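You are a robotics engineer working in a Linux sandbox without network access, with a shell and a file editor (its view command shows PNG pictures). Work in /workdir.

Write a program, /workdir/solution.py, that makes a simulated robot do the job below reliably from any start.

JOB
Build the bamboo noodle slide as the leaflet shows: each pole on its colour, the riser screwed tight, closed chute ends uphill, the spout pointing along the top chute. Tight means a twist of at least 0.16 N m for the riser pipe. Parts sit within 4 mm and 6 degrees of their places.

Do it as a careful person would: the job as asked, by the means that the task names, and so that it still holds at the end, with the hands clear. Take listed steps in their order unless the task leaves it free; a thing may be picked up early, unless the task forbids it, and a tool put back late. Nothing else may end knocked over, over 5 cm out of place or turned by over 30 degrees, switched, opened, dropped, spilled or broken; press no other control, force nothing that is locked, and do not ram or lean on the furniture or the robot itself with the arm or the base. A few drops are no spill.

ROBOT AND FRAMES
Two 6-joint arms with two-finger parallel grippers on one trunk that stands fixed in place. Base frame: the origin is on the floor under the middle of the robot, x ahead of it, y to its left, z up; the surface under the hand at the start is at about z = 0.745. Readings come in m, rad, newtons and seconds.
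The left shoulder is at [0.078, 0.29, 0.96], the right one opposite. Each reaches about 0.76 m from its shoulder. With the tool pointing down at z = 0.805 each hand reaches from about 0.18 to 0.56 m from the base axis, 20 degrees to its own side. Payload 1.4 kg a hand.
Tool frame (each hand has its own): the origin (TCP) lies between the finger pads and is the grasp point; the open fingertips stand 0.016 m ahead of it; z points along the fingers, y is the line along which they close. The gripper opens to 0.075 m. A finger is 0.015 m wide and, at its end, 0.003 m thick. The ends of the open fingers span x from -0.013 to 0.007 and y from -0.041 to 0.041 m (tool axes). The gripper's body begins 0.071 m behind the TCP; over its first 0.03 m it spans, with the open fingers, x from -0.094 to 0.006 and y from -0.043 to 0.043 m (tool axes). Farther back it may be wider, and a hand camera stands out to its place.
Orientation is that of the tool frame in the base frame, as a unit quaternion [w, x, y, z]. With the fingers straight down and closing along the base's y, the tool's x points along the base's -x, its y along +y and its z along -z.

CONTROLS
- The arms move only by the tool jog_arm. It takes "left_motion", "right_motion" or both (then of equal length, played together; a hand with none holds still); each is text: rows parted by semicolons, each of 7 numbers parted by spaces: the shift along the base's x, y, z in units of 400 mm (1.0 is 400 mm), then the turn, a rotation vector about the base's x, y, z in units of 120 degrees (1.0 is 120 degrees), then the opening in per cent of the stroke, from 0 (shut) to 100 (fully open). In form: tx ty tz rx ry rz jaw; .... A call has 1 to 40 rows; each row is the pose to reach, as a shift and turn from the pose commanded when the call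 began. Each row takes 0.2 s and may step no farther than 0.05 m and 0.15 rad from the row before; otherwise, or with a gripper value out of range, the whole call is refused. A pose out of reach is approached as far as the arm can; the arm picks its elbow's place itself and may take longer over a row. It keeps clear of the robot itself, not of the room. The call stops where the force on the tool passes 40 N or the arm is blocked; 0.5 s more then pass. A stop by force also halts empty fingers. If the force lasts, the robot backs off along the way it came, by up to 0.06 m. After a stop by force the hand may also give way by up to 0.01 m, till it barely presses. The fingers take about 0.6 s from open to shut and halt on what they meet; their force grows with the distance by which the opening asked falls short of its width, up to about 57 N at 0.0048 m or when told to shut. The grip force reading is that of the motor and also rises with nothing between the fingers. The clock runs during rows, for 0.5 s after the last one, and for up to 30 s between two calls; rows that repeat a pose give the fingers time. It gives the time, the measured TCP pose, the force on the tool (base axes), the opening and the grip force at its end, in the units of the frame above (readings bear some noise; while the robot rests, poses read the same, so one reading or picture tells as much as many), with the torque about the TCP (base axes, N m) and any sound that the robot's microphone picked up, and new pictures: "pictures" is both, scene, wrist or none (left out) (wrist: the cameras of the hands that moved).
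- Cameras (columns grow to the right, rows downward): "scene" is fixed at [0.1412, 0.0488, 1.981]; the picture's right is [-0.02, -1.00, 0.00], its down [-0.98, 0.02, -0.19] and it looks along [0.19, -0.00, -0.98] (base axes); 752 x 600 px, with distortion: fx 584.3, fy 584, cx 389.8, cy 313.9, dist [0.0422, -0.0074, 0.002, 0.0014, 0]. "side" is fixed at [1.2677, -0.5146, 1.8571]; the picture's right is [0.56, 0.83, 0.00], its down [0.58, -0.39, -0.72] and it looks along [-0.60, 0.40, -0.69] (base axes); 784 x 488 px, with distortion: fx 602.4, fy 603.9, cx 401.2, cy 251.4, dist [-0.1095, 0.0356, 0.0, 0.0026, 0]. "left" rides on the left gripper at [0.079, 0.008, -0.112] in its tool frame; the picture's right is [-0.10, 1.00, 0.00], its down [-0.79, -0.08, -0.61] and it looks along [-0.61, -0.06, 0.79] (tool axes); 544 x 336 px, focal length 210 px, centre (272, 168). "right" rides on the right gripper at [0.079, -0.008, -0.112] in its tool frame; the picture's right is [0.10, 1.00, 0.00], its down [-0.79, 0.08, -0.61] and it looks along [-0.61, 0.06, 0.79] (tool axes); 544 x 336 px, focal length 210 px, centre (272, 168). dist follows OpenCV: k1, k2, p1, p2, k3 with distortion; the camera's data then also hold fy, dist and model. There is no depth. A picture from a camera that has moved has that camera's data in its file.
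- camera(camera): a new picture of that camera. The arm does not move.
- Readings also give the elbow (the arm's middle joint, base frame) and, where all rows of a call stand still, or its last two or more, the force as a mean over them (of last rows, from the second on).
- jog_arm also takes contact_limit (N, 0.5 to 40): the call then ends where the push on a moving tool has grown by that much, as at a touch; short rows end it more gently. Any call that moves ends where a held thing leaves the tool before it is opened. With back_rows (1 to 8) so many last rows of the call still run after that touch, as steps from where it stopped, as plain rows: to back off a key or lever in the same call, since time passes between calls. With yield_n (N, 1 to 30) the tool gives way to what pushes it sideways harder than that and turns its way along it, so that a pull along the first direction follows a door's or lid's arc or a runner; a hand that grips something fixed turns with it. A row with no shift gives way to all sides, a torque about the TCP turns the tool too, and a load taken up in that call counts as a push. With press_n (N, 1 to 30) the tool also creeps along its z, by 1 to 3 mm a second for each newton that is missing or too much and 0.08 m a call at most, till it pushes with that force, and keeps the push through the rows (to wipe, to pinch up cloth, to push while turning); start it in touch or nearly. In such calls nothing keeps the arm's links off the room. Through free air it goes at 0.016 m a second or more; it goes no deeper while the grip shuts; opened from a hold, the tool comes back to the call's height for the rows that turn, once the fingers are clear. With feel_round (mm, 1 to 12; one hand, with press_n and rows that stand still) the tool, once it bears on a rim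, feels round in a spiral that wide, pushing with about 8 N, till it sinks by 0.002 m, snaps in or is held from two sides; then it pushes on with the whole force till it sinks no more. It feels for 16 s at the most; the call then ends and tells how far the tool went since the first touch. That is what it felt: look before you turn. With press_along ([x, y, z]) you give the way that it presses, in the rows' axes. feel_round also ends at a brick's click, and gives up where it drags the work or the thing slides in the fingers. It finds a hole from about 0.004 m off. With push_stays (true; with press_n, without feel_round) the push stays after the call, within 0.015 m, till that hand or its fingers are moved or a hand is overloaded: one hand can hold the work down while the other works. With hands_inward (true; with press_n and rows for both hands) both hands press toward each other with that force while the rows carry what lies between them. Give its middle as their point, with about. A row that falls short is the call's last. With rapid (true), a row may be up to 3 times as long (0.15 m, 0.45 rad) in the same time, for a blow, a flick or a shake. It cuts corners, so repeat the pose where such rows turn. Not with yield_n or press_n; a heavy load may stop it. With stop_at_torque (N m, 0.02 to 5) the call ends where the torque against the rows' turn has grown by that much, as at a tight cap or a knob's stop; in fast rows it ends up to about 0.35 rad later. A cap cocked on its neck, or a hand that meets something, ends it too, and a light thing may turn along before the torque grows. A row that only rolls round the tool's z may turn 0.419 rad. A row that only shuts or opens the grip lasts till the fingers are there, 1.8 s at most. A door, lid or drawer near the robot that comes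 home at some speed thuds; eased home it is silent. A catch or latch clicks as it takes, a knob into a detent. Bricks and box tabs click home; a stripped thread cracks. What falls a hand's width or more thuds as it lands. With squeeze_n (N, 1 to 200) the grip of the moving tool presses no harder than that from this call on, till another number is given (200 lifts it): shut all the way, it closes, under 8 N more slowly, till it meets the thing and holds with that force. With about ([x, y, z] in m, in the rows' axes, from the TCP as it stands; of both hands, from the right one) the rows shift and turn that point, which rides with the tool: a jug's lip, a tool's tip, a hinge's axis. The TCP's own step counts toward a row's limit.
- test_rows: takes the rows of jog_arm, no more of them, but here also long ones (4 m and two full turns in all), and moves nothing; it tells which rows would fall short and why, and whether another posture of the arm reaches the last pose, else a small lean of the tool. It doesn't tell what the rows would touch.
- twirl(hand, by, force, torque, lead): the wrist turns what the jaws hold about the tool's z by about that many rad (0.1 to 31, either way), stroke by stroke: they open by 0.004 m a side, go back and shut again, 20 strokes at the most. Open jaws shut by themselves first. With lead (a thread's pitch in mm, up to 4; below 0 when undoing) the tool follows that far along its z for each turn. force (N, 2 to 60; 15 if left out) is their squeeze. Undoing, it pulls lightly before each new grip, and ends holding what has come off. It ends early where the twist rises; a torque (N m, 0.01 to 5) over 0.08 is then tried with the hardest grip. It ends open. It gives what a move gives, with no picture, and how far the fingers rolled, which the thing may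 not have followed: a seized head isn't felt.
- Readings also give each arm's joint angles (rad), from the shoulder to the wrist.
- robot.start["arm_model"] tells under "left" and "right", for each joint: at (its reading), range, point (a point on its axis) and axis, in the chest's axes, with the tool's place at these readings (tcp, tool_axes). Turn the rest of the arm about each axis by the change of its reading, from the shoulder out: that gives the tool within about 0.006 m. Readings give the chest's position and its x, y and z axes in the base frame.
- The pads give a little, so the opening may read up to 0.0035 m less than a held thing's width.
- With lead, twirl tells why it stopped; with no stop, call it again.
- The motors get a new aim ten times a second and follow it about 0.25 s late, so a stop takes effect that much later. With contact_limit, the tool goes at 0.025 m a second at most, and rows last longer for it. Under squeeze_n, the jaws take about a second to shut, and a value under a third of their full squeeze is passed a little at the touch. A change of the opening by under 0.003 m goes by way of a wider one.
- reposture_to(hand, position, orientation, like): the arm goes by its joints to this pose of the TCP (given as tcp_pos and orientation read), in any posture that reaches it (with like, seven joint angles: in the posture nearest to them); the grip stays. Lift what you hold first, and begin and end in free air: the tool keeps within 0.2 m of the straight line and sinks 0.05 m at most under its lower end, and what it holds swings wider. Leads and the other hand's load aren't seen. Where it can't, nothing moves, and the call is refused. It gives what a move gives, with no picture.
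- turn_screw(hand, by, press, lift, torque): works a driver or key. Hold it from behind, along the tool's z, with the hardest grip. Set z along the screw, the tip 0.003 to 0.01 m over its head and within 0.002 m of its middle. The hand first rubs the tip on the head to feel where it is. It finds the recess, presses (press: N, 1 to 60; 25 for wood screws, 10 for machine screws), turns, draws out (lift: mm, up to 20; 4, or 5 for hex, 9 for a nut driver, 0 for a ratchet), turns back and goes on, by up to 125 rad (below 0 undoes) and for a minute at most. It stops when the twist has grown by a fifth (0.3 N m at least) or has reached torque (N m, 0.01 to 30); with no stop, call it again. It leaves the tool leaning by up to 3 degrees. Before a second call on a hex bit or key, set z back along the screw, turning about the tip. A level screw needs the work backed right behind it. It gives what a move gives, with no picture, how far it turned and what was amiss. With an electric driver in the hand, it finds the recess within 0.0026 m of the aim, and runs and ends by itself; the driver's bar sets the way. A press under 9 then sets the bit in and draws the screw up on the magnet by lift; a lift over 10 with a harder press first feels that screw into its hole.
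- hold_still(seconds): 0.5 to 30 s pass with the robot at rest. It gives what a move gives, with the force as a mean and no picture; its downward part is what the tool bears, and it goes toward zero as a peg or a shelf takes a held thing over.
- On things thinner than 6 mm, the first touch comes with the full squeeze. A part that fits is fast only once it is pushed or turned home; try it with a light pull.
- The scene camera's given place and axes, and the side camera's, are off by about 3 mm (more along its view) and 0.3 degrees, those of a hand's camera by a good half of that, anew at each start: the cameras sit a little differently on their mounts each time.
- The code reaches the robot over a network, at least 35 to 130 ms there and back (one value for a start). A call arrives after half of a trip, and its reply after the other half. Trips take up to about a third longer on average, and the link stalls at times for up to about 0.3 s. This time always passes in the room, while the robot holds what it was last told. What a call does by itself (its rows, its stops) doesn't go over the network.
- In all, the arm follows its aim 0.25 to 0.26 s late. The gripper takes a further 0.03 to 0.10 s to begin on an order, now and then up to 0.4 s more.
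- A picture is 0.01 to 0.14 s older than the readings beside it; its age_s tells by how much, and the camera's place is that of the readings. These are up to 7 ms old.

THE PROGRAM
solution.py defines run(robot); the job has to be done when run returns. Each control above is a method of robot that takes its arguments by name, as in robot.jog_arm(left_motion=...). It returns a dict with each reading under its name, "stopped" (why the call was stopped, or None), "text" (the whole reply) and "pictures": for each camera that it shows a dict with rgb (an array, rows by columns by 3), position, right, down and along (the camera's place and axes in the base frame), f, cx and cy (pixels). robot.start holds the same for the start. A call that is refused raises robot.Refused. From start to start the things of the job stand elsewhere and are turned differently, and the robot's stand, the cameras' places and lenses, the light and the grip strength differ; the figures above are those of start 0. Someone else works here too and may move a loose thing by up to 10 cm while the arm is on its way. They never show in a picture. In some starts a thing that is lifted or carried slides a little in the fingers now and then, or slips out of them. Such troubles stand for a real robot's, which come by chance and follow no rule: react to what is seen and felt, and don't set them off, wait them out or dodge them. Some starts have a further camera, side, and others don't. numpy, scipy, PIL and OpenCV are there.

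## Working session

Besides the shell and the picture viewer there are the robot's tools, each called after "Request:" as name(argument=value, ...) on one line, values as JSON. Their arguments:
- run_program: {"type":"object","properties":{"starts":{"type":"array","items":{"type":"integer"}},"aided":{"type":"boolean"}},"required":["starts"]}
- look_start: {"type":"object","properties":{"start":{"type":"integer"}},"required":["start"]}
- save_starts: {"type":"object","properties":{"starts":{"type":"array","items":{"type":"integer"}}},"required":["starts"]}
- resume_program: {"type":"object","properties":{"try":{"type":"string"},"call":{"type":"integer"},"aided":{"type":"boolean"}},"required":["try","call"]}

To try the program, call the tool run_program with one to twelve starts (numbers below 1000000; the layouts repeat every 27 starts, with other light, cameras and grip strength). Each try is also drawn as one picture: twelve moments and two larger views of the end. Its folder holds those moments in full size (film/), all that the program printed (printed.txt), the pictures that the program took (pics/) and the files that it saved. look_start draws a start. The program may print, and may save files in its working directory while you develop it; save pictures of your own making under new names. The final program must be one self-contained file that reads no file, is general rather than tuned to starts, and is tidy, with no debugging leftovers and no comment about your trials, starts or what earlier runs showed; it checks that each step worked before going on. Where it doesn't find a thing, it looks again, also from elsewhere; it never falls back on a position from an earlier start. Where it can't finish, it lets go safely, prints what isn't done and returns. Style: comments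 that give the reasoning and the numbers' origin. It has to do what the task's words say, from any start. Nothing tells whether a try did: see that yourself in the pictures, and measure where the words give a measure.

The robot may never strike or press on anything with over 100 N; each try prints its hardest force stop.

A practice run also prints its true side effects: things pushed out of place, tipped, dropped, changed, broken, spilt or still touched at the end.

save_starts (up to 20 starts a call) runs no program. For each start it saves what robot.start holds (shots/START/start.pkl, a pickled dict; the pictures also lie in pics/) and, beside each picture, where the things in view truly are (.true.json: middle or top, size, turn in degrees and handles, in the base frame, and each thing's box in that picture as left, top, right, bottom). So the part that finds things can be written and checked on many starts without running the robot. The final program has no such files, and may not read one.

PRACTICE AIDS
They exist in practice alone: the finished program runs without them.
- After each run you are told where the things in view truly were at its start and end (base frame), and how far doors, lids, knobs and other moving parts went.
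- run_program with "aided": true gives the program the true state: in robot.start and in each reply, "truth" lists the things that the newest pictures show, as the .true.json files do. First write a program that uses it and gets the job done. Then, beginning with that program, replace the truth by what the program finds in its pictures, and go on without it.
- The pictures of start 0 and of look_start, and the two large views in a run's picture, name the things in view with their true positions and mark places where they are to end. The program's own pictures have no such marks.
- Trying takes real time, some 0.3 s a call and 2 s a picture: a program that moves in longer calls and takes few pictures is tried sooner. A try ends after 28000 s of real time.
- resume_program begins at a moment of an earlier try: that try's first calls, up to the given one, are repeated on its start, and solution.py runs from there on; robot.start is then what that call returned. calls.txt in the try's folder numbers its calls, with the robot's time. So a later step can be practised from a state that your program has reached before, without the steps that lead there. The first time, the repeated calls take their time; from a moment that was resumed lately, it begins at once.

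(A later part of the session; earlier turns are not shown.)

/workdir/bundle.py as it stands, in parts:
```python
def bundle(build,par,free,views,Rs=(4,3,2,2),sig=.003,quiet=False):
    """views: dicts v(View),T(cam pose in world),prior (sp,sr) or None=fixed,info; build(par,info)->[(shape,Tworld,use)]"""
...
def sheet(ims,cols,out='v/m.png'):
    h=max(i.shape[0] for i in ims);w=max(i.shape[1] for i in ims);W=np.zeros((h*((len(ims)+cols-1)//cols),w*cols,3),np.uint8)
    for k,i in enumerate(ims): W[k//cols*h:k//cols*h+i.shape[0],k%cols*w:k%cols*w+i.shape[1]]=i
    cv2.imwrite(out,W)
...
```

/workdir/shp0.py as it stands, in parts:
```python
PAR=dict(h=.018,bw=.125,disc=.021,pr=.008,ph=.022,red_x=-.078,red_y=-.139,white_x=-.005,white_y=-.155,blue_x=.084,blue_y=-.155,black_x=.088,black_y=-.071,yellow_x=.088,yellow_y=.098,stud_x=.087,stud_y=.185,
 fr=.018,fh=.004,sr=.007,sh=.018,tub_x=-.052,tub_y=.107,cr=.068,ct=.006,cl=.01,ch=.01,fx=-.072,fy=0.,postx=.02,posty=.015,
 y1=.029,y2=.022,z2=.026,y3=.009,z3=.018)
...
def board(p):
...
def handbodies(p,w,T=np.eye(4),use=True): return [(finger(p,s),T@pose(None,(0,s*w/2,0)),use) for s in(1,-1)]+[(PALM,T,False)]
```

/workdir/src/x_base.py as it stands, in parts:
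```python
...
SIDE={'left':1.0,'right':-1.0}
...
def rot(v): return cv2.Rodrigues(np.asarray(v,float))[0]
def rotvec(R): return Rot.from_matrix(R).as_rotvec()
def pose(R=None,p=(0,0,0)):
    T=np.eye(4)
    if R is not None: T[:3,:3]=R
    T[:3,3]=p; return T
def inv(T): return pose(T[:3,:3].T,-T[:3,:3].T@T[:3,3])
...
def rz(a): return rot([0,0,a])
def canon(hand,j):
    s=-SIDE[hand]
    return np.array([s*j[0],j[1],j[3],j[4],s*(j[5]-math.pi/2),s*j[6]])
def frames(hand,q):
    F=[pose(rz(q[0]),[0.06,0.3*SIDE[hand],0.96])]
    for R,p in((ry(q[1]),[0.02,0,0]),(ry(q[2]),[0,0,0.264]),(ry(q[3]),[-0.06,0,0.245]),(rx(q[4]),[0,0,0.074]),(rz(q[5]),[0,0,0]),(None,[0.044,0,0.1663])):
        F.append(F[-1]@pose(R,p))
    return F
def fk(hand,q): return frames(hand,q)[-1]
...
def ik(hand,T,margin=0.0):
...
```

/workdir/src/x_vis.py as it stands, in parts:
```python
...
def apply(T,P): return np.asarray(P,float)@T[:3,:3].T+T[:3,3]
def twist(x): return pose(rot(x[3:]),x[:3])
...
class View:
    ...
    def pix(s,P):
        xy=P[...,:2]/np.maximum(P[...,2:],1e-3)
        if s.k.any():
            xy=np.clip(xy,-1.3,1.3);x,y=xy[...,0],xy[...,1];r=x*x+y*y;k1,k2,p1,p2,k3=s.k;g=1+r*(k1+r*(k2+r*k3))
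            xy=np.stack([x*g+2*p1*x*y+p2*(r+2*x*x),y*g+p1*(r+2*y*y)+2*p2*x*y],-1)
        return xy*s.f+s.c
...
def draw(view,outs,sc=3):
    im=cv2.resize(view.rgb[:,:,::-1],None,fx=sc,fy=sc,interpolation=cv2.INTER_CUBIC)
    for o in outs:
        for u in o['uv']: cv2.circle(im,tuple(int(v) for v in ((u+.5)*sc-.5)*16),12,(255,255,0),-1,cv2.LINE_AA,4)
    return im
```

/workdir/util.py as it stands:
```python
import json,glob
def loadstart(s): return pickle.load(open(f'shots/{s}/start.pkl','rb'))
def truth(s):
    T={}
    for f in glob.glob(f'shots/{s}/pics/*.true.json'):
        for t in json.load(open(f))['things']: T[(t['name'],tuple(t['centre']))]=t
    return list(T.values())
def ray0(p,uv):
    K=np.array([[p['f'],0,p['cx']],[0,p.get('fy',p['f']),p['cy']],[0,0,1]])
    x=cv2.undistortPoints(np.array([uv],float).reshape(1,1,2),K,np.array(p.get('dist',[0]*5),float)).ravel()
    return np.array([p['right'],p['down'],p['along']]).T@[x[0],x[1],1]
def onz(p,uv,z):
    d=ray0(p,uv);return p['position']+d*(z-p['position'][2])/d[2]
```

View /workdir/v/m.png

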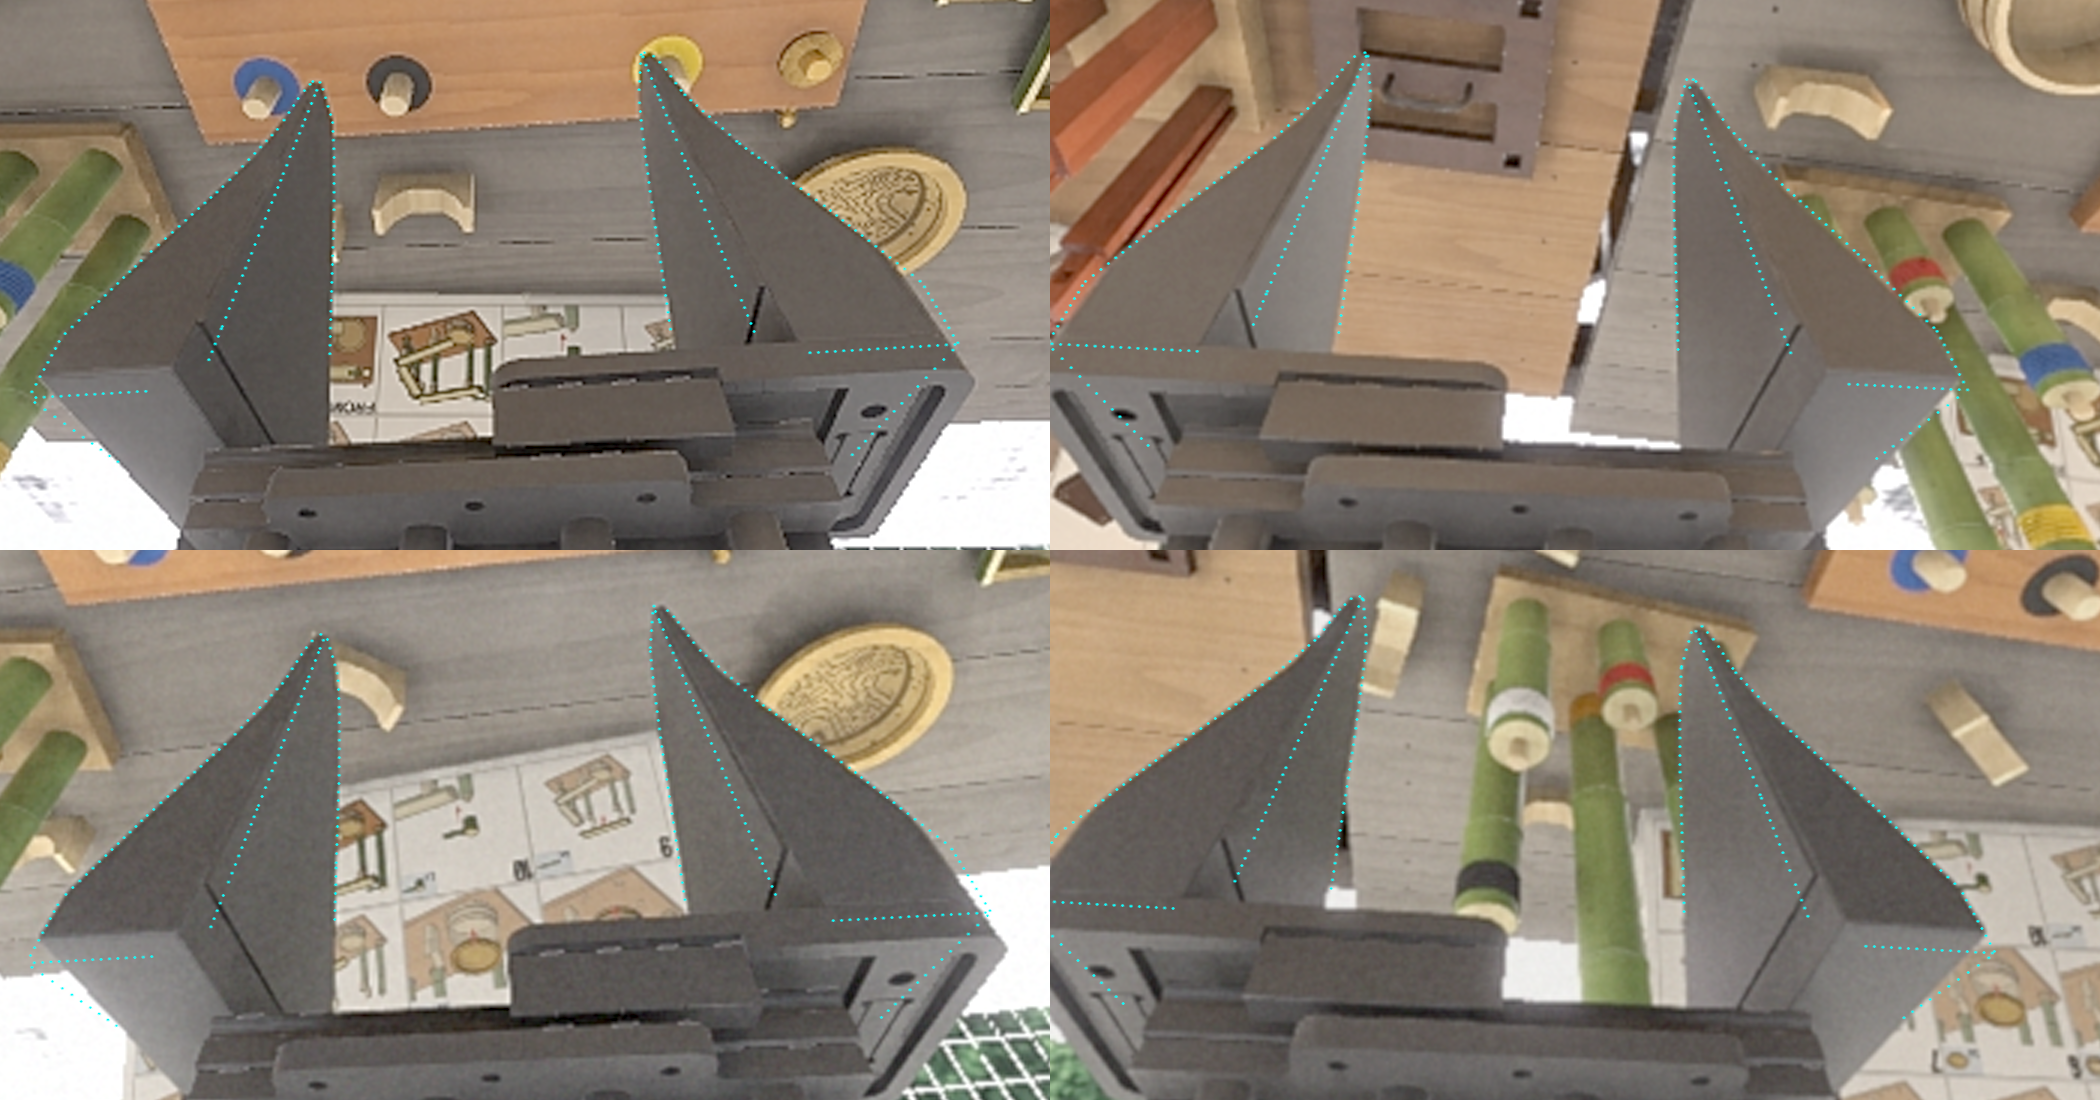

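```bash
cd /workdir; cat > pre.py <<'E'
for f in('src/x_base.py','util.py','src/x_vis.py','shp0.py','bundle.py'): exec(open(f).read())
HPAR=pickle.load(open('hpar.pkl','rb'))
def handmask(v,M,w):
    m=np.zeros((v.h,v.w),np.uint8);C=inv(M)
    for sh,T,_ in handbodies(HPAR,w):
        for t in v.pix(apply(C@T,sh.V))[sh.F]: cv2.fillConvexPoly(m,np.round(t).astype(np.int32),1)
    m[236:,150:394]=1;m[240:300,120:440 if M[1,3]>0 else 425]=1;m[240:300,100 if M[1,3]<0 else 120:400]=1
    return cv2.dilate(m,np.ones((11,11),np.uint8)).astype(np.float32)
def mountfit(st,h,more=()):
    views=[];v=View(st['pictures'][h]);M=inv(fk(h,canon(h,st[h+'_joint angles'])))@v.T
    w=dict(v=v,T=M,prior=(.002,.003),key=0)
    bundle(lambda p,i:handbodies(p,.075,use=lambda o:((o['own']==-1).any(0)&(o['P'][:,2]>-.058))*1.),HPAR,[],[w],Rs=(8,5,3,2),quiet=True)
    return M,w['T']
E
cat > t.py <<'E'
exec(open('pre.py').read())
views=[]
for s in(21,4,8):
    log=pickle.load(open(f'runs/005_start{s}/log.pkl','rb'));t=log[0]['r']['truth'][0]
    R=rz(math.radians(t['yaw']+90));B=pose(R,np.array(t['centre'])+R@[-.008,0,-.04])
    Ms={h:mountfit(log[0]['r'],h) for h in SIDE}
    for l in log:
        if l['tag'] in('cal','back') and l['r'].get('pictures'):
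            (h,p),=l['r']['pictures'].items();v=View(p);M=Ms[h][1];q=canon(h,l['r'][h+'_joint angles'])
            views.append(dict(v=v,T=inv(B)@v.T,B=B,s=s,h=h,q=q,M=M,given=v.T,cmd=l['cmd'][h],tag=l['tag'],F=l['r'][h+'_wrist_force'],Mo=l['r'][h+'_moment'],prior=(.02,.1),key=0,mask=handmask(v,M,.075)))
build=lambda p,i:[(board(p),np.eye(4),True)]
bundle(build,PAR,[],views,Rs=(24,18,12,8,6,4,3))
print(np.round([w.get('inl',0) for w in views],2))
good=[w for w in views if w.get('inl',0)>.33 and w['tag']=='cal'][::2]
free=[k for k in PAR if k not in()]
p=bundle(build,PAR,free,good,Rs=(5,4,3,2,2))
bundle(build,p,[],views,Rs=(8,5,3,2,2))
print(np.round([w.get('inl',0) for w in views],2))
sheet([draw(w['v'],w['O'],2.5)[:600] for w in good[3:20:5]],1)
for w in views: w.pop('v');w.pop('mask');w.pop('O')
pickle.dump((p,views),open('cal.pkl','wb'))
E
time python3 t.py
```

```text
res 0.3092951587860999 inl 0.7526303579319487
[0.81 0.74 0.7  0.65 0.67 0.63 0.72 0.72 0.69 0.36 0.55 0.77 0.74 0.79 0.79 0.79 0.79 0.79 0.77 0.79 0.75 0.75 0.77 0.79 0.76 0.73 0.36 0.7  0.73 0.81 0.43 0.57 0.64
 0.63 0.33 0.72 0.55 0.59 0.57 0.84 0.78 0.74 0.79 0.79 0.78 0.75 0.83 0.82 0.54 0.74 0.51 0.78 0.8  0.78 0.8  0.79 0.8  0.78 0.57 0.82 0.51 0.89 0.66 0.79 0.45 0.64
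 0.79 0.45 0.49 0.73 0.58 0.74 0.6  0.78 0.49 0.73 0.69 0.75 0.78 0.79 0.77 0.76 0.78 0.78 0.77 0.81 0.57 0.77 0.68 0.77 0.78 0.76 0.79 0.78 0.77 0.77 0.72 0.8  0.77
 0.83 0.68 0.79 0.49 0.68 0.78 0.52 0.68 0.73 0.62 0.69 0.77 0.75 0.85 0.78]
h=18.55(0.11) bw=124.91(0.05) disc=20.95(0.03) pr=7.68(0.04) ph=26.26(0.09) red_x=-78.10(0.09) red_y=-138.62(0.12) white_x=-5.56(0.10) white_y=-154.99(0.11) blue_x=84.29(0.10) blue_y=-155.54(0.11) black_x=88.38(0.08) black_y=-70.78(0.11) yellow_x=88.05(0.07) yellow_y=98.50(0.09) stud_x=88.08(0.12) stud_y=184.42(0.09) fr=17.86(0.07) fh=4.43(0.15) sr=7.00(0.09) sh=16.47(0.19) tub_x=-51.97(0.07) tub_y=108.32(0.08) cr=68.55(0.07) ct=5.59(0.07) cl=10.01(0.06) ch=8.61(0.10) fx=-78.05(0.09) fy=0.87(0.13) postx=19.84(0.08) posty=10.75(0.09) y1=28.87(0.06) y2=23.19(0.27) z2=27.40(0.36) y3=11.46(0.07) z3=17.83(0.11)
res 0.15670495702260775 inl 0.9135802469135802

res 0.15789731904607301 inl 0.9296077742653085
[0.91 0.94 0.92 0.94 0.94 0.94 0.94 0.92 0.92 0.51 0.94 0.93 0.91 0.89 0.9  0.9  0.9  0.9  0.89 0.9  0.96 0.93 0.96 0.93 0.92 0.94 0.45 0.91 0.95 0.93 0.96 0.67 0.95
 0.9  0.48 0.92 0.88 0.78 0.94 0.96 0.96 0.95 0.96 0.95 0.95 0.95 0.96 0.88 0.97 0.88 0.97 0.93 0.94 0.94 0.95 0.93 0.94 0.93 0.95 0.92 0.95 0.96 0.96 0.92 0.56 0.94
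 0.92 0.61 0.9  0.94 0.93 0.94 0.97 0.87 0.91 0.95 0.93 0.87 0.93 0.93 0.92 0.94 0.94 0.94 0.94 0.84 0.88 0.88 0.85 0.95 0.92 0.93 0.94 0.94 0.94 0.93 0.93 0.9  0.92
 0.93 0.93 0.91 0.92 0.92 0.91 0.9  0.81 0.89 0.93 0.85 0.94 0.9  0.92 0.88]
real	0m21.194s
user	0m21.147s
sys	0m0.480s
```

View /workdir/v/m.png

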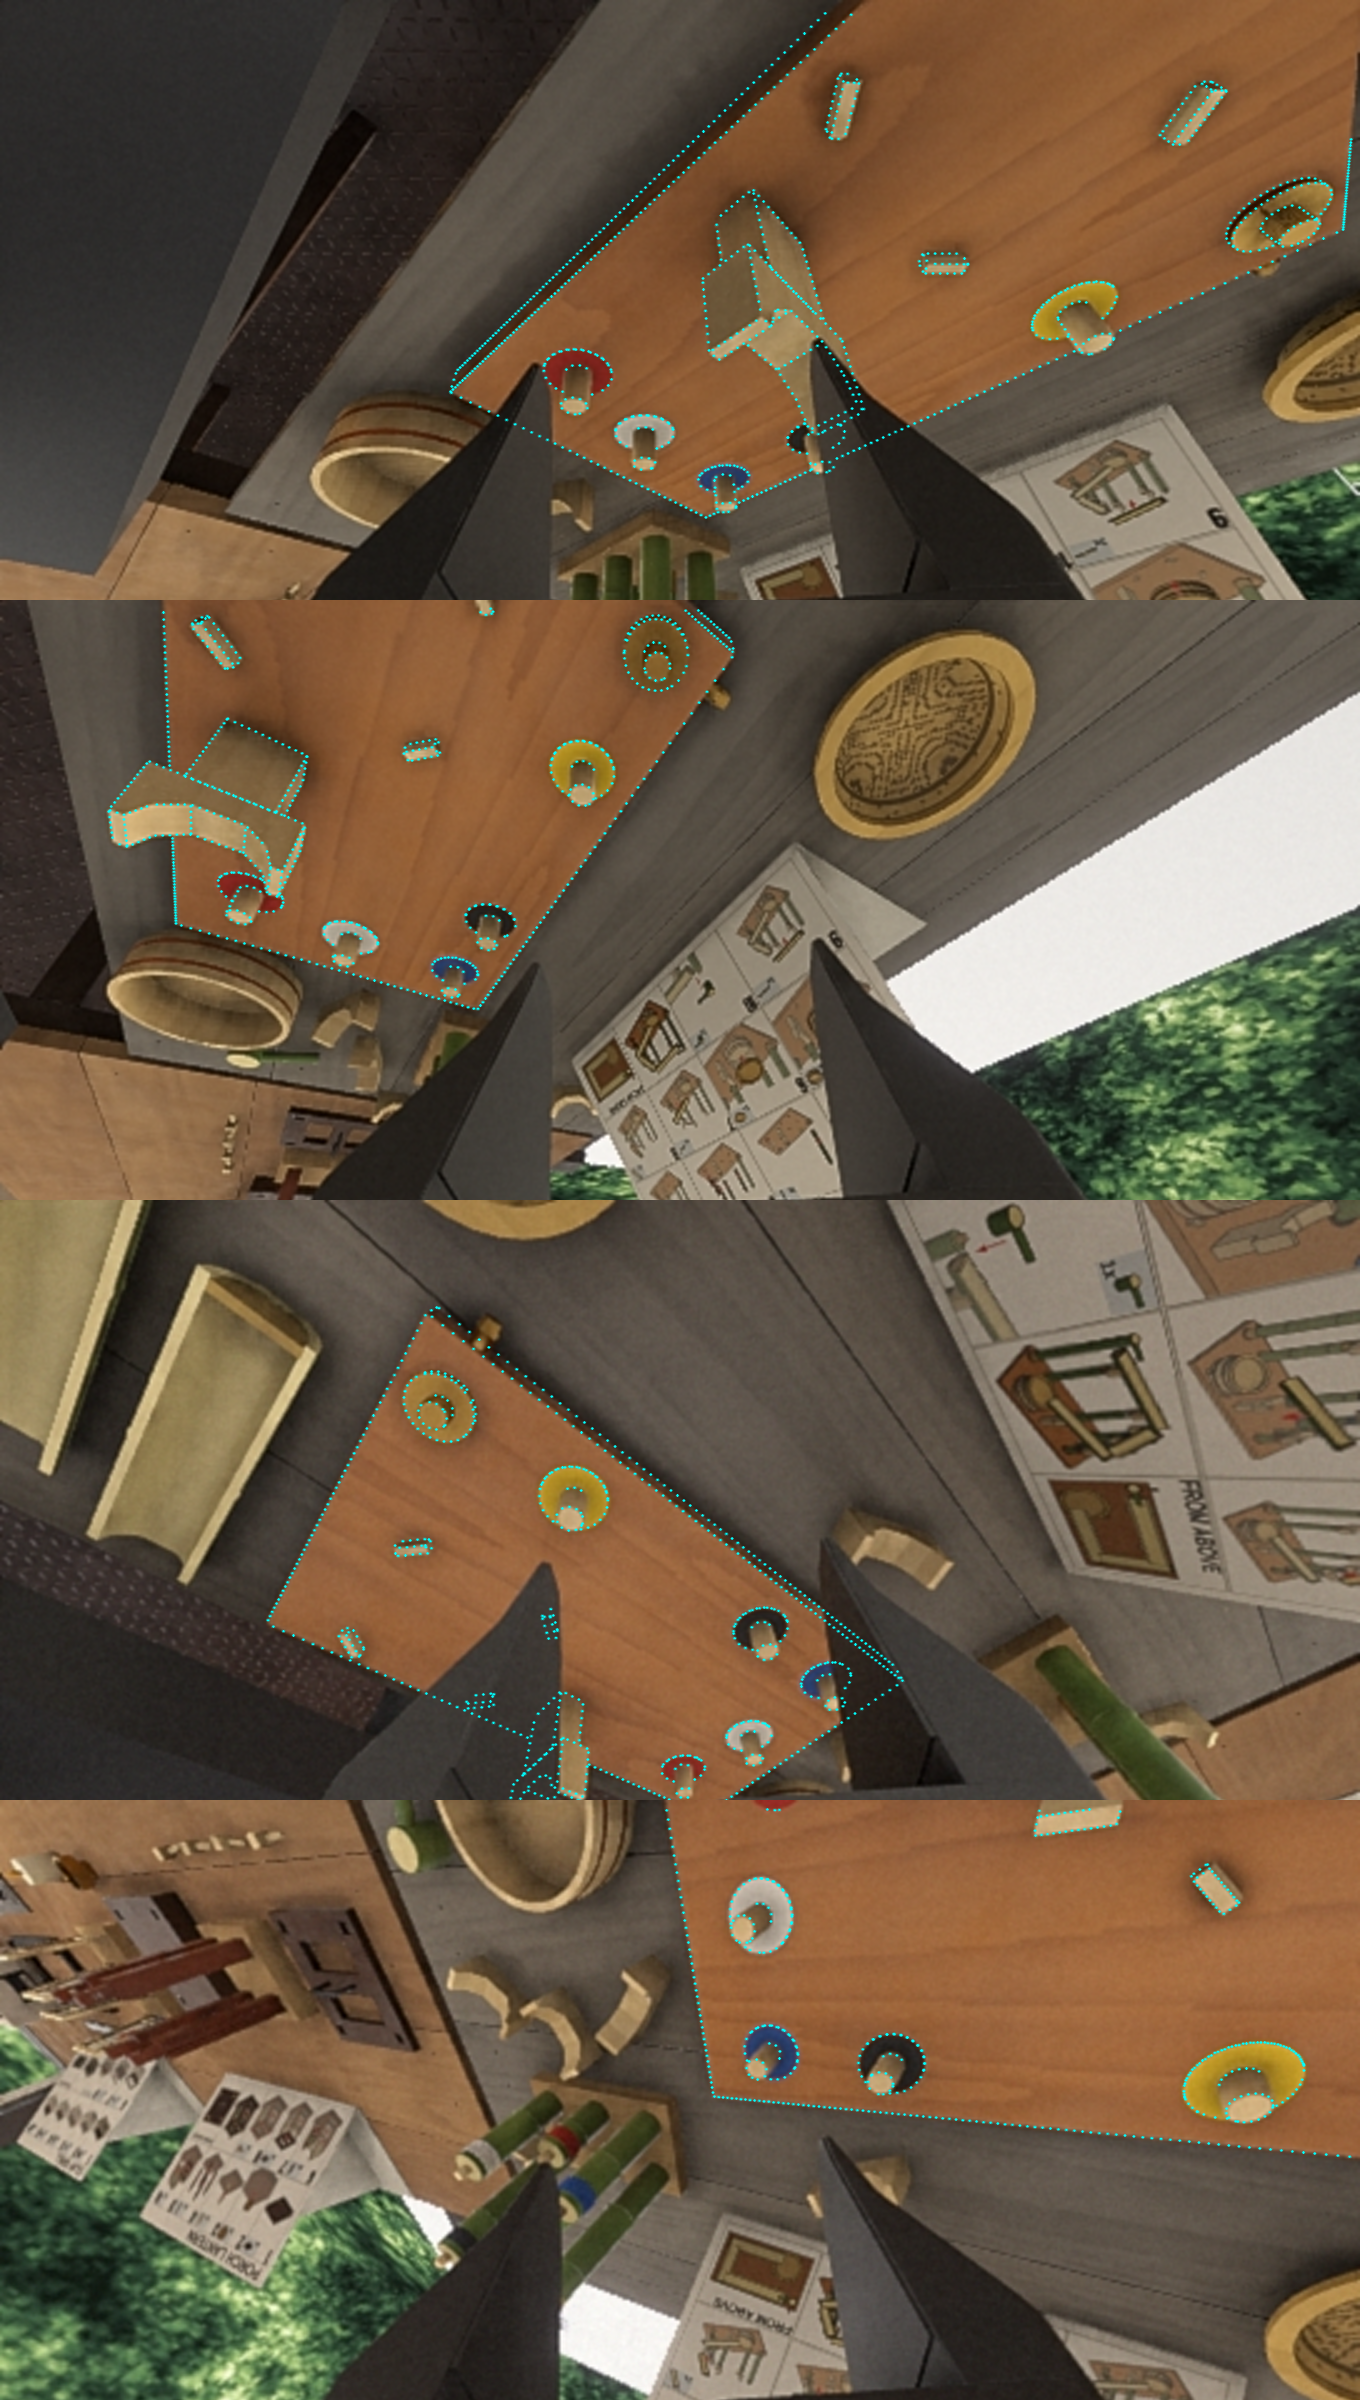

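```bash
cd /workdir; cat > t.py <<'E'
exec(open('pre.py').read())
p,views=pickle.load(open('cal.pkl','rb'))
import collections;print(collections.Counter((w['s'],w['h'],w['tag']) for w in views))
for w in views:
    if w['s']!=21 or w['inl']<.8: continue
    T=w['B']@w['T']@inv(w['M']);F=fk(w['h'],w['q']);qq=ik(w['h'],T,-.3)
    print(w['h'][0],w['tag'][0],np.round(np.degrees(w['q'])).astype(int),'dp',np.round((T[:3,3]-F[:3,3])*1e3,1),'rot(tool)',np.round(np.degrees(rotvec(F[:3,:3].T@T[:3,:3])),2),'dq',np.round(np.degrees(qq-w['q']),2) if qq is not None else None)
E
python3 t.py
```

```text
Counter({(21, 'left', 'cal'): 26, (4, 'left', 'cal'): 26, (8, 'left', 'cal'): 26, (21, 'left', 'back'): 12, (4, 'left', 'back'): 12, (8, 'left', 'back'): 12})
l c [-20  12 109  49  -8 -35] dp [ 2.3 -4.1  0.2] rot(tool) [ 0.98 -3.16 -2.41] dq [-0.88 -2.17  2.78 -3.64 -1.28 -2.83]
l c [-47  21  74  81  -2 -37] dp [-0.5 -8.  -2.9] rot(tool) [ 0.35 -3.18 -2.22] dq [-1.48 -1.73  2.78 -3.67 -1.84 -3.54]
l c [-27  10  92  57   4  10] dp [-0.8 -5.3  2.1] rot(tool) [-1.76 -2.49 -1.63] dq [-1.28 -2.11  2.54 -3.23 -1.87 -2.97]
l b [-27  10  92  57   4  11] dp [ 0.4 -3.6  1.9] rot(tool) [-1.77 -2.46 -1.93] dq [-0.89 -2.02  2.49 -3.23 -1.7  -2.92]
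l b [-27  10  92  56   4  10] dp [-0.7 -5.1  2. ] rot(tool) [-1.71 -2.52 -1.62] dq [-1.23 -2.12  2.58 -3.28 -1.79 -2.91]
l b [-26   9  92  56   4  11] dp [-0.3 -4.2  2.5] rot(tool) [-1.76 -2.59 -1.8 ] dq [-1.06 -2.21  2.58 -3.27 -1.74 -2.96]
l b [-27  10  92  57   4  10] dp [-0.4 -5.4  2. ] rot(tool) [-1.69 -2.53 -1.6 ] dq [-1.24 -2.06  2.52 -3.3  -1.76 -2.9 ]
l b [-27  10  92  57   4  10] dp [-0.7 -5.1  1.9] rot(tool) [-1.71 -2.49 -1.67] dq [-1.22 -2.1   2.58 -3.27 -1.78 -2.95]
l b [-27  10  92  56   4  10] dp [-0.8 -4.9  2.2] rot(tool) [-1.7  -2.51 -1.64] dq [-1.2  -2.15  2.57 -3.23 -1.76 -2.9 ]
l c [-44  61  32  79   0   1] dp [-0.4 -6.4 -2.4] rot(tool) [-1.66 -2.74 -2.11] dq [-0.93 -4.34  8.77 -7.15 -1.83 -2.97]
l c [-40  15  96  52   3  89] dp [-3.7 -4.6  2.3] rot(tool) [-2.75  1.22 -1.65] dq [-1.57 -1.92  2.82 -3.66 -1.87 -3.24]
l c [-58  26  89  54  -3 -17] dp [-3.1 -7.3 -2.7] rot(tool) [-0.86 -2.73 -2.08] dq [-1.43 -1.08  2.3  -3.44 -1.97 -3.32]
l c [-36  31  82  70  -1 -61] dp [ 1.1 -5.2 -4.3] rot(tool) [ 1.73 -2.8  -1.98] dq [-1.11 -2.    3.52 -4.31 -1.63 -2.99]
l b [-36  32  82  70  -1 -61] dp [ 2.4 -3.7 -3.7] rot(tool) [ 1.79 -2.78 -2.31] dq [-0.8  -2.1   3.5  -4.25 -1.58 -3.  ]
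l b [-36  31  82  70  -1 -61] dp [ 1.1 -5.5 -3.3] rot(tool) [ 1.92 -2.77 -2.07] dq [-1.11 -2.14  3.49 -4.29 -1.54 -3.07]
l b [-36  31  82  70  -1 -61] dp [ 2.5 -4.2 -3.3] rot(tool) [ 1.93 -2.76 -2.33] dq [-0.81 -2.15  3.49 -4.31 -1.51 -3.03]
l b [-36  32  82  70  -1 -61] dp [ 0.8 -5.8 -3.9] rot(tool) [ 1.84 -2.72 -2.02] dq [-1.16 -2.05  3.49 -4.28 -1.52 -3.08]
l b [-36  31  81  70  -1 -61] dp [ 0.4 -5.5 -3.8] rot(tool) [ 1.77 -2.65 -2.03] dq [-1.15 -2.08  3.54 -4.21 -1.5  -3.09]
l b [-36  32  82  70  -1 -61] dp [ 0.7 -5.5 -4.4] rot(tool) [ 1.84 -2.69 -2.08] dq [-1.13 -2.06  3.61 -4.38 -1.5  -3.11]
l c [-59  36  63  69  -7 -30] dp [-3.2 -9.8 -3. ] rot(tool) [-0.13 -2.88 -2.38] dq [-1.44 -1.16  2.71 -3.76 -1.96 -3.48]
l c [-54  17  89  54  -1  12] dp [-5.6 -8.4 -0.3] rot(tool) [-1.87 -2.03 -1.66] dq [-1.93 -1.22  2.14 -3.19 -2.2  -3.37]
l c [-52  23  71  74   3  17] dp [-4.7 -9.1 -1.7] rot(tool) [-2.27 -1.99 -1.65] dq [-1.89 -1.59  2.78 -3.79 -2.07 -3.6 ]
l c [-53  24  86  61  -1 -75] dp [-0.4 -7.  -1.8] rot(tool) [ 2.   -2.15 -1.99] dq [-1.31 -1.37  2.51 -3.54 -1.89 -3.21]
l c [-44  22  88  56 -12 -39] dp [-1.8 -7.9 -0.3] rot(tool) [ 0.67 -2.87 -2.33] dq [-1.48 -1.63  2.71 -3.43 -1.77 -3.19]
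l c [-47  34  57  63  18 -51] dp [-1.4 -6.9 -0.7] rot(tool) [ 0.59 -2.65 -1.14] dq [-1.23 -2.02  3.76 -4.24 -2.31 -2.9 ]
l c [-34   8  97  43   8  68] dp [-3.6 -3.9  4.6] rot(tool) [-2.93  0.18 -1.41] dq [-1.44 -2.05  2.46 -3.21 -2.12 -2.96]
l c [-18  33  53  79   9  32] dp [-0.1 -3.5  2.3] rot(tool) [-2.47 -1.85 -1.21] dq [-0.78 -3.27  4.97 -4.7  -1.41 -2.4 ]
l c [-37  41  56  79   3  78] dp [-0.6 -4.3  0.1] rot(tool) [-3.09  0.66 -2.12] dq [-0.95 -2.57  4.62 -4.93 -1.47 -3.19]
l c [-43  -1 123  20  -6  -8] dp [-2.  -4.2  4.7] rot(tool) [-0.84 -2.78 -2.01] dq [-1.33 -1.76  1.9  -2.63 -2.12 -2.72]
l c [-51   3 109  39   3   5] dp [-3.3 -6.2  1.9] rot(tool) [-2.04 -2.27 -1.6 ] dq [-1.92 -1.38  1.81 -2.84 -2.9  -3.3 ]
l c [-25  -8 113  35  20  72] dp [-3.5 -2.9  6.1] rot(tool) [-2.5   0.12 -0.86] dq [-1.36 -2.14  1.72 -2.38 -1.84 -2.75]
l c [-62  28  78  38 -26 -69] dp [-4.3 -6.6  3.2] rot(tool) [ 1.56 -1.95 -2.43] dq [-1.38 -0.99  2.15 -2.98 -2.15 -2.6 ]
l c [-11 -13 150  -3  31  26] dp [-3.8 -0.3  6.1] rot(tool) [-1.86 -1.65 -0.63] dq [-0.68 -3.34  2.24 -1.8  -1.49 -2.48]
```

```bash
cd /workdir; cat > t.py <<'E'
exec(open('pre.py').read())
from scipy.optimize import least_squares
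p,views=pickle.load(open('cal.pkl','rb'))
AX=[2,1,1,1,0,2]
MASS=[(1,(0,0,.15),1.3),(2,(-.055,0,.13),1.0),(3,(0,0,.06),.46),(4,(0,0,0),.35),(5,(0,0,.07),.7)]
def grav(h,q):
    F=frames(h,q);tau=np.zeros(6)
    for k,c,m in MASS:
        P=apply(F[k],c)
        for i in range(k+1): tau[i]+=np.cross(P-F[i][:3,3],[0,0,-9.81*m])@F[i][:3,AX[i]]
    return tau
for s in(21,4,8):
    W=[w for w in views if w['s']==s and w['inl']>.85]
    for w in W: w['tau']=grav(w['h'],w['q']);w['e']=ik(w['h'],w['cmd'],-.3)-w['q']
    def res(x,mode,raw=False):
        out=[]
        for w in W:
            q=w['q']+x[:6]+x[6:12]*w['tau']*(mode>0)+(x[24:30]*np.sin(w['q'])+x[30:36]*np.cos(w['q']))*(mode>2)+x[36:42]*np.tanh(w['e']/.002)*(mode>1)
            T=inv(w['B']@twist(x[12:18]*[1,1,0,0,0,1]))@fk(w['h'],q)@w['M']@twist(x[18:24])
            if raw:
                A=w['T']@inv(w['M']);Bb=T@inv(w['M']);out.append(np.r_[(A[:3,3]-Bb[:3,3])*1e3,np.degrees(rotvec(A[:3,:3]@Bb[:3,:3].T))]);continue
            D=inv(w['T'])@T;d=np.r_[D[:3,3],rotvec(D[:3,:3])]
            out.append(np.linalg.cholesky(np.linalg.inv(np.linalg.inv(w['H'])*.5+np.diag([.0005**2]*3+[.002**2]*3))).T@d)
        if raw: return np.array(out)
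        return np.r_[np.concatenate(out),x/np.r_[[.1]*6,[.02]*6,[.001]*3,[.01]*3,[.001]*3,[.003]*3,[.02]*12,[.01]*6]]
    for mode in(0,1,2,3):
        r=least_squares(res,np.zeros(42),args=(mode,));x=r.x;e=res(x,mode,True)
        print(s,mode,'rms',e.std(0).round(2),'off',np.degrees(x[:6]).round(2),'flex deg/Nm',np.degrees(x[6:12]).round(2),'B',(x[[12,13]]*1e3).round(1),'M',(x[18:21]*1e3).round(1),np.degrees(x[21:24]).round(2),'bl',np.degrees(x[36:]).round(2))
        if mode==3: print(np.degrees(x[24:36]).round(2))
print(np.array([w['tau'] for w in W[:5]]))
E
python3 t.py
```

```text
21 0 rms [0.82 0.98 1.18 0.25 0.12 0.19] off [-1.1   0.1   0.48 -3.16 -1.47 -2.06] flex deg/Nm [-0.  0. -0.  0.  0.  0.] B [ 5.8 -5.1] M [ 0.1  1.1 -0.3] [-0.14 -0.01 -0.02] bl [0. 0. 0. 0. 0. 0.]
21 1 rms [0.82 0.94 0.97 0.2  0.1  0.2 ] off [-1.12 -0.96 -0.22 -3.11 -1.44 -2.13] flex deg/Nm [-0.    0.08  0.15  0.49  0.12  0.  ] B [ 5.1 -4.5] M [0.3 0.  0.9] [-0.12  0.07  0.02] bl [0. 0. 0. 0. 0. 0.]
21 2 rms [0.65 0.74 0.93 0.2  0.09 0.19] off [-1.11 -0.88 -0.38 -3.15 -1.45 -2.18] flex deg/Nm [ 0.    0.09  0.17  0.44  0.27 -0.  ] B [ 5.4 -4.9] M [0.3 0.3 0.7] [-0.1   0.07  0.03] bl [-0.12 -0.05 -0.03 -0.02  0.   -0.06]
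21 3 rms [0.55 0.67 0.83 0.19 0.11 0.16] off [-2.36 -4.26  1.82 -2.73 -1.11 -2.2 ] flex deg/Nm [-0.    0.47 -0.22  0.56  0.34  0.  ] B [ 4.9 -4.3] M [0.  0.2 0.9] [-0.11  0.06  0.04] bl [-0.14 -0.05 -0.02 -0.01  0.   -0.08]
[-0.67 -2.59  0.16 -0.54  0.03  0.14  1.14  0.95  0.11 -0.1  -0.36  0.  ]
4 0 rms [0.94 1.03 1.03 0.19 0.14 0.17] off [0.56 0.36 0.41 0.74 0.7  3.92] flex deg/Nm [-0.  0. -0. -0. -0.  0.] B [-2.   2.4] M [0.2 0.2 0.9] [-0.21  0.06  0.04] bl [0. 0. 0. 0. 0. 0.]
4 1 rms [0.89 0.96 1.01 0.17 0.14 0.17] off [ 0.57  0.05 -0.97  0.78  0.69  3.89] flex deg/Nm [ 0.    0.03  0.26  0.09  0.46 -0.  ] B [-2.3  2.6] M [ 0.1 -0.1  1.2] [-0.2   0.07  0.05] bl [0. 0. 0. 0. 0. 0.]
4 2 rms [0.69 0.7  0.96 0.17 0.13 0.14] off [ 0.56  0.15 -1.42  0.79  0.67  3.87] flex deg/Nm [ 0.    0.03  0.32  0.03 -0.13  0.  ] B [-1.8  2.1] M [ 0.2 -0.   1.1] [-0.23  0.06  0.04] bl [-0.16 -0.06 -0.   -0.06 -0.11 -0.06]
4 3 rms [0.63 0.58 0.89 0.14 0.12 0.11] off [ 0.03 -1.47 -0.3   0.5   1.08  3.97] flex deg/Nm [0.   0.16 0.1  0.58 0.25 0.  ] B [-1.6  1.7] M [0.3 0.1 0.5] [-0.23  0.06  0.03] bl [-0.15 -0.06 -0.02 -0.05 -0.09 -0.02]
[-0.57 -0.77 -0.02  0.28 -0.07 -0.05  0.23  1.08 -0.04 -0.4  -0.41 -0.25]
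8 0 rms [0.64 0.86 0.48 0.12 0.11 0.14] off [-0.26 -0.08  0.54  0.46 -1.97 -0.62] flex deg/Nm [-0.  0. -0. -0. -0.  0.] B [-2.4  2.9] M [-0.1  0.4  0.6] [-0.19  0.13  0.11] bl [0. 0. 0. 0. 0. 0.]
8 1 rms [0.58 0.84 0.47 0.09 0.1  0.14] off [-0.26 -0.35 -0.06  0.53 -1.95 -0.65] flex deg/Nm [0.   0.02 0.1  0.27 0.83 0.  ] B [-2.5  3. ] M [-0.1 -0.1  1.2] [-0.19  0.15  0.13] bl [0. 0. 0. 0. 0. 0.]
8 2 rms [0.35 0.51 0.44 0.09 0.09 0.08] off [-0.28 -0.34 -0.18  0.52 -1.95 -0.65] flex deg/Nm [0.   0.03 0.12 0.22 1.22 0.  ] B [-2.4  2.9] M [-0.2 -0.1  1. ] [-0.18  0.13  0.12] bl [-0.15 -0.02  0.02  0.    0.05 -0.05]
8 3 rms [0.35 0.38 0.45 0.09 0.09 0.08] off [-1.08 -0.08 -0.76  0.51 -2.23 -0.62] flex deg/Nm [-0.   -0.05  0.18  0.28  0.34  0.  ] B [-1.9  2.4] M [-0.2 -0.1  0.8] [-0.18  0.13  0.12] bl [-0.15 -0.02  0.02  0.01  0.05 -0.02]
[-0.73  0.59  0.04  0.05 -0.46 -0.05  0.44  0.34  0.02 -0.07  0.29 -0.06]
[[ 0.      7.2498  5.1276  0.0735 -0.0009  0.    ]
 [ 0.     10.7506  5.1086  0.1339 -0.0066  0.    ]
 [ 0.      7.6786  5.1201  0.0856  0.0174 -0.    ]
 [ 0.      7.7022  5.1196  0.0826  0.0174 -0.    ]
 [ 0.      7.6122  5.1259  0.0932  0.0183  0.    ]]
```

```bash
cd /workdir; cat > t.py <<'E'
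exec(open('pre.py').read())
p,views=pickle.load(open('cal.pkl','rb'))
AX=[2,1,1,1,0,2]
MASS=[(1,(0,0,.15),1.3),(2,(-.055,0,.13),1.0),(3,(0,0,.06),.46),(4,(0,0,0),.35),(5,(0,0,.07),.7)]
def grav(h,q):
    F=frames(h,q);tau=np.zeros(6)
    for k,c,m in MASS:
        P=apply(F[k],c)
        for i in range(k+1): tau[i]+=np.cross(P-F[i][:3,3],[0,0,-9.81*m])@F[i][:3,AX[i]]
    return tau
def adj(T):
    R,p=T[:3,:3],T[:3,3];A=np.zeros((6,6));A[:3,:3]=A[3:,3:]=R;A[:3,3:]=np.cross(p,R.T).T;return A
from scipy.optimize import least_squares,minimize
data=[]
for s in(21,4,8):
    W=[w for w in views if w['s']==s and w['inl']>.85]
    for w in W: w['tau']=grav(w['h'],w['q']);w['e']=ik(w['h'],w['cmd'],-.3)-w['q']
    def model(w,x): return inv(w['B'])@twist(x[6:12])@fk(w['h'],w['q']+x[:6])@w['M']
    def err(w,x):
        D=inv(model(w,x))@w['T'];return np.r_[D[:3,3],rotvec(D[:3,:3])]
    x=least_squares(lambda x:np.concatenate([err(w,x)*[1,1,1,.3,.3,.3] for w in W]),np.zeros(12)).x
    print(s,np.degrees(x[:6]).round(2),(x[6:9]*1e3).round(1),np.degrees(x[9:]).round(2))
    y=[];blocks={};Rn=[];per=[]
    for w in W:
        F=frames(w['h'],w['q']+x[:6]);C=inv(F[-1]@w['M']);A=[adj(C@f) for f in F];J=np.array([A[i][:,3+AX[i]] for i in range(6)]).T
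        Jb=adj(C@pose(None,F[0][:3,3]))
        b=dict(off=J,baset=Jb[:,:3],baser=Jb[:,3:],linkt=np.hstack([a[:,:3] for a in A[:6]]),linkr=np.hstack([a[:,3:] for a in A[:6]]),mountt=np.eye(6)[:,:3],mountr=np.eye(6)[:,3:],
          flex=(J*w['tau'])[:,1:3],flexw=(J*w['tau'])[:,3:5],gsign=(J*np.tanh(w['tau']/.05))[:,3:5],bl=J*np.tanh(w['e']/.002),gain=J*w['q'],ecc=np.hstack([J*np.sin(w['q']),J*np.cos(w['q'])]),ecc2=np.hstack([J*np.sin(2*w['q']),J*np.cos(2*w['q'])]))
        for k,v in b.items(): blocks.setdefault(k,[]).append(v)
        y.append(err(w,x));Rn.append(np.linalg.inv(w['H']));per.append(J)
    from scipy.linalg import block_diag
    K={k:np.vstack(v)@np.vstack(v).T for k,v in blocks.items()};K['pix']=block_diag(*Rn)
    for i in range(6): K[f'n{i}']=block_diag(*[np.outer(J[:,i],J[:,i]) for J in per])
    data.append((np.concatenate(y),K))
keys=list(data[0][1])
def nll(l):
    t=0;g=np.zeros(len(l))
    for y,K in data:
        S=sum(K[k]*math.exp(2*a) for k,a in zip(keys,l));Si=np.linalg.inv(S);al=Si@y;t+=.5*(y@al+np.linalg.slogdet(S)[1]);G=Si-np.outer(al,al)
        g+=[(G*K[k]).sum()*math.exp(2*a) for k,a in zip(keys,l)]
    return t,g
r=minimize(nll,np.log([.5 if k=='pix' else .002 for k in keys]),jac=True,method='L-BFGS-B')
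print({k:round(math.exp(a)*1e3,2) for k,a in zip(keys,r.x)})
E
python3 t.py
```

```text
21 [ 0.17  0.63  0.79 -3.47 -0.78 -2.29] [ 5.3  5.2 -0.3] [ 0.21 -1.   -0.36]
4 [-5.5   0.56  0.66  0.76  1.29  3.75] [52.1 -1.7 -2.8] [ 0.13 -0.93  5.73]
8 [ 2.43 -0.12  0.84  0.24 -1.8  -0.67] [-6.3  0.1 -0.7] [ 0.1  -0.26 -2.45]
{'off': 0.41, 'baset': 0.3, 'baser': 2.64, 'linkt': 0.15, 'linkr': 0.01, 'mountt': 0.47, 'mountr': 1.68, 'flex': 0.56, 'flexw': 16.31, 'gsign': 1.8, 'bl': 1.11, 'gain': 0.31, 'ecc': 0.01, 'ecc2': 0.26, 'pix': 527.6, 'n0': 1.46, 'n1': 0.78, 'n2': 0.44, 'n3': 0.76, 'n4': 0.9, 'n5': 0.85}
```

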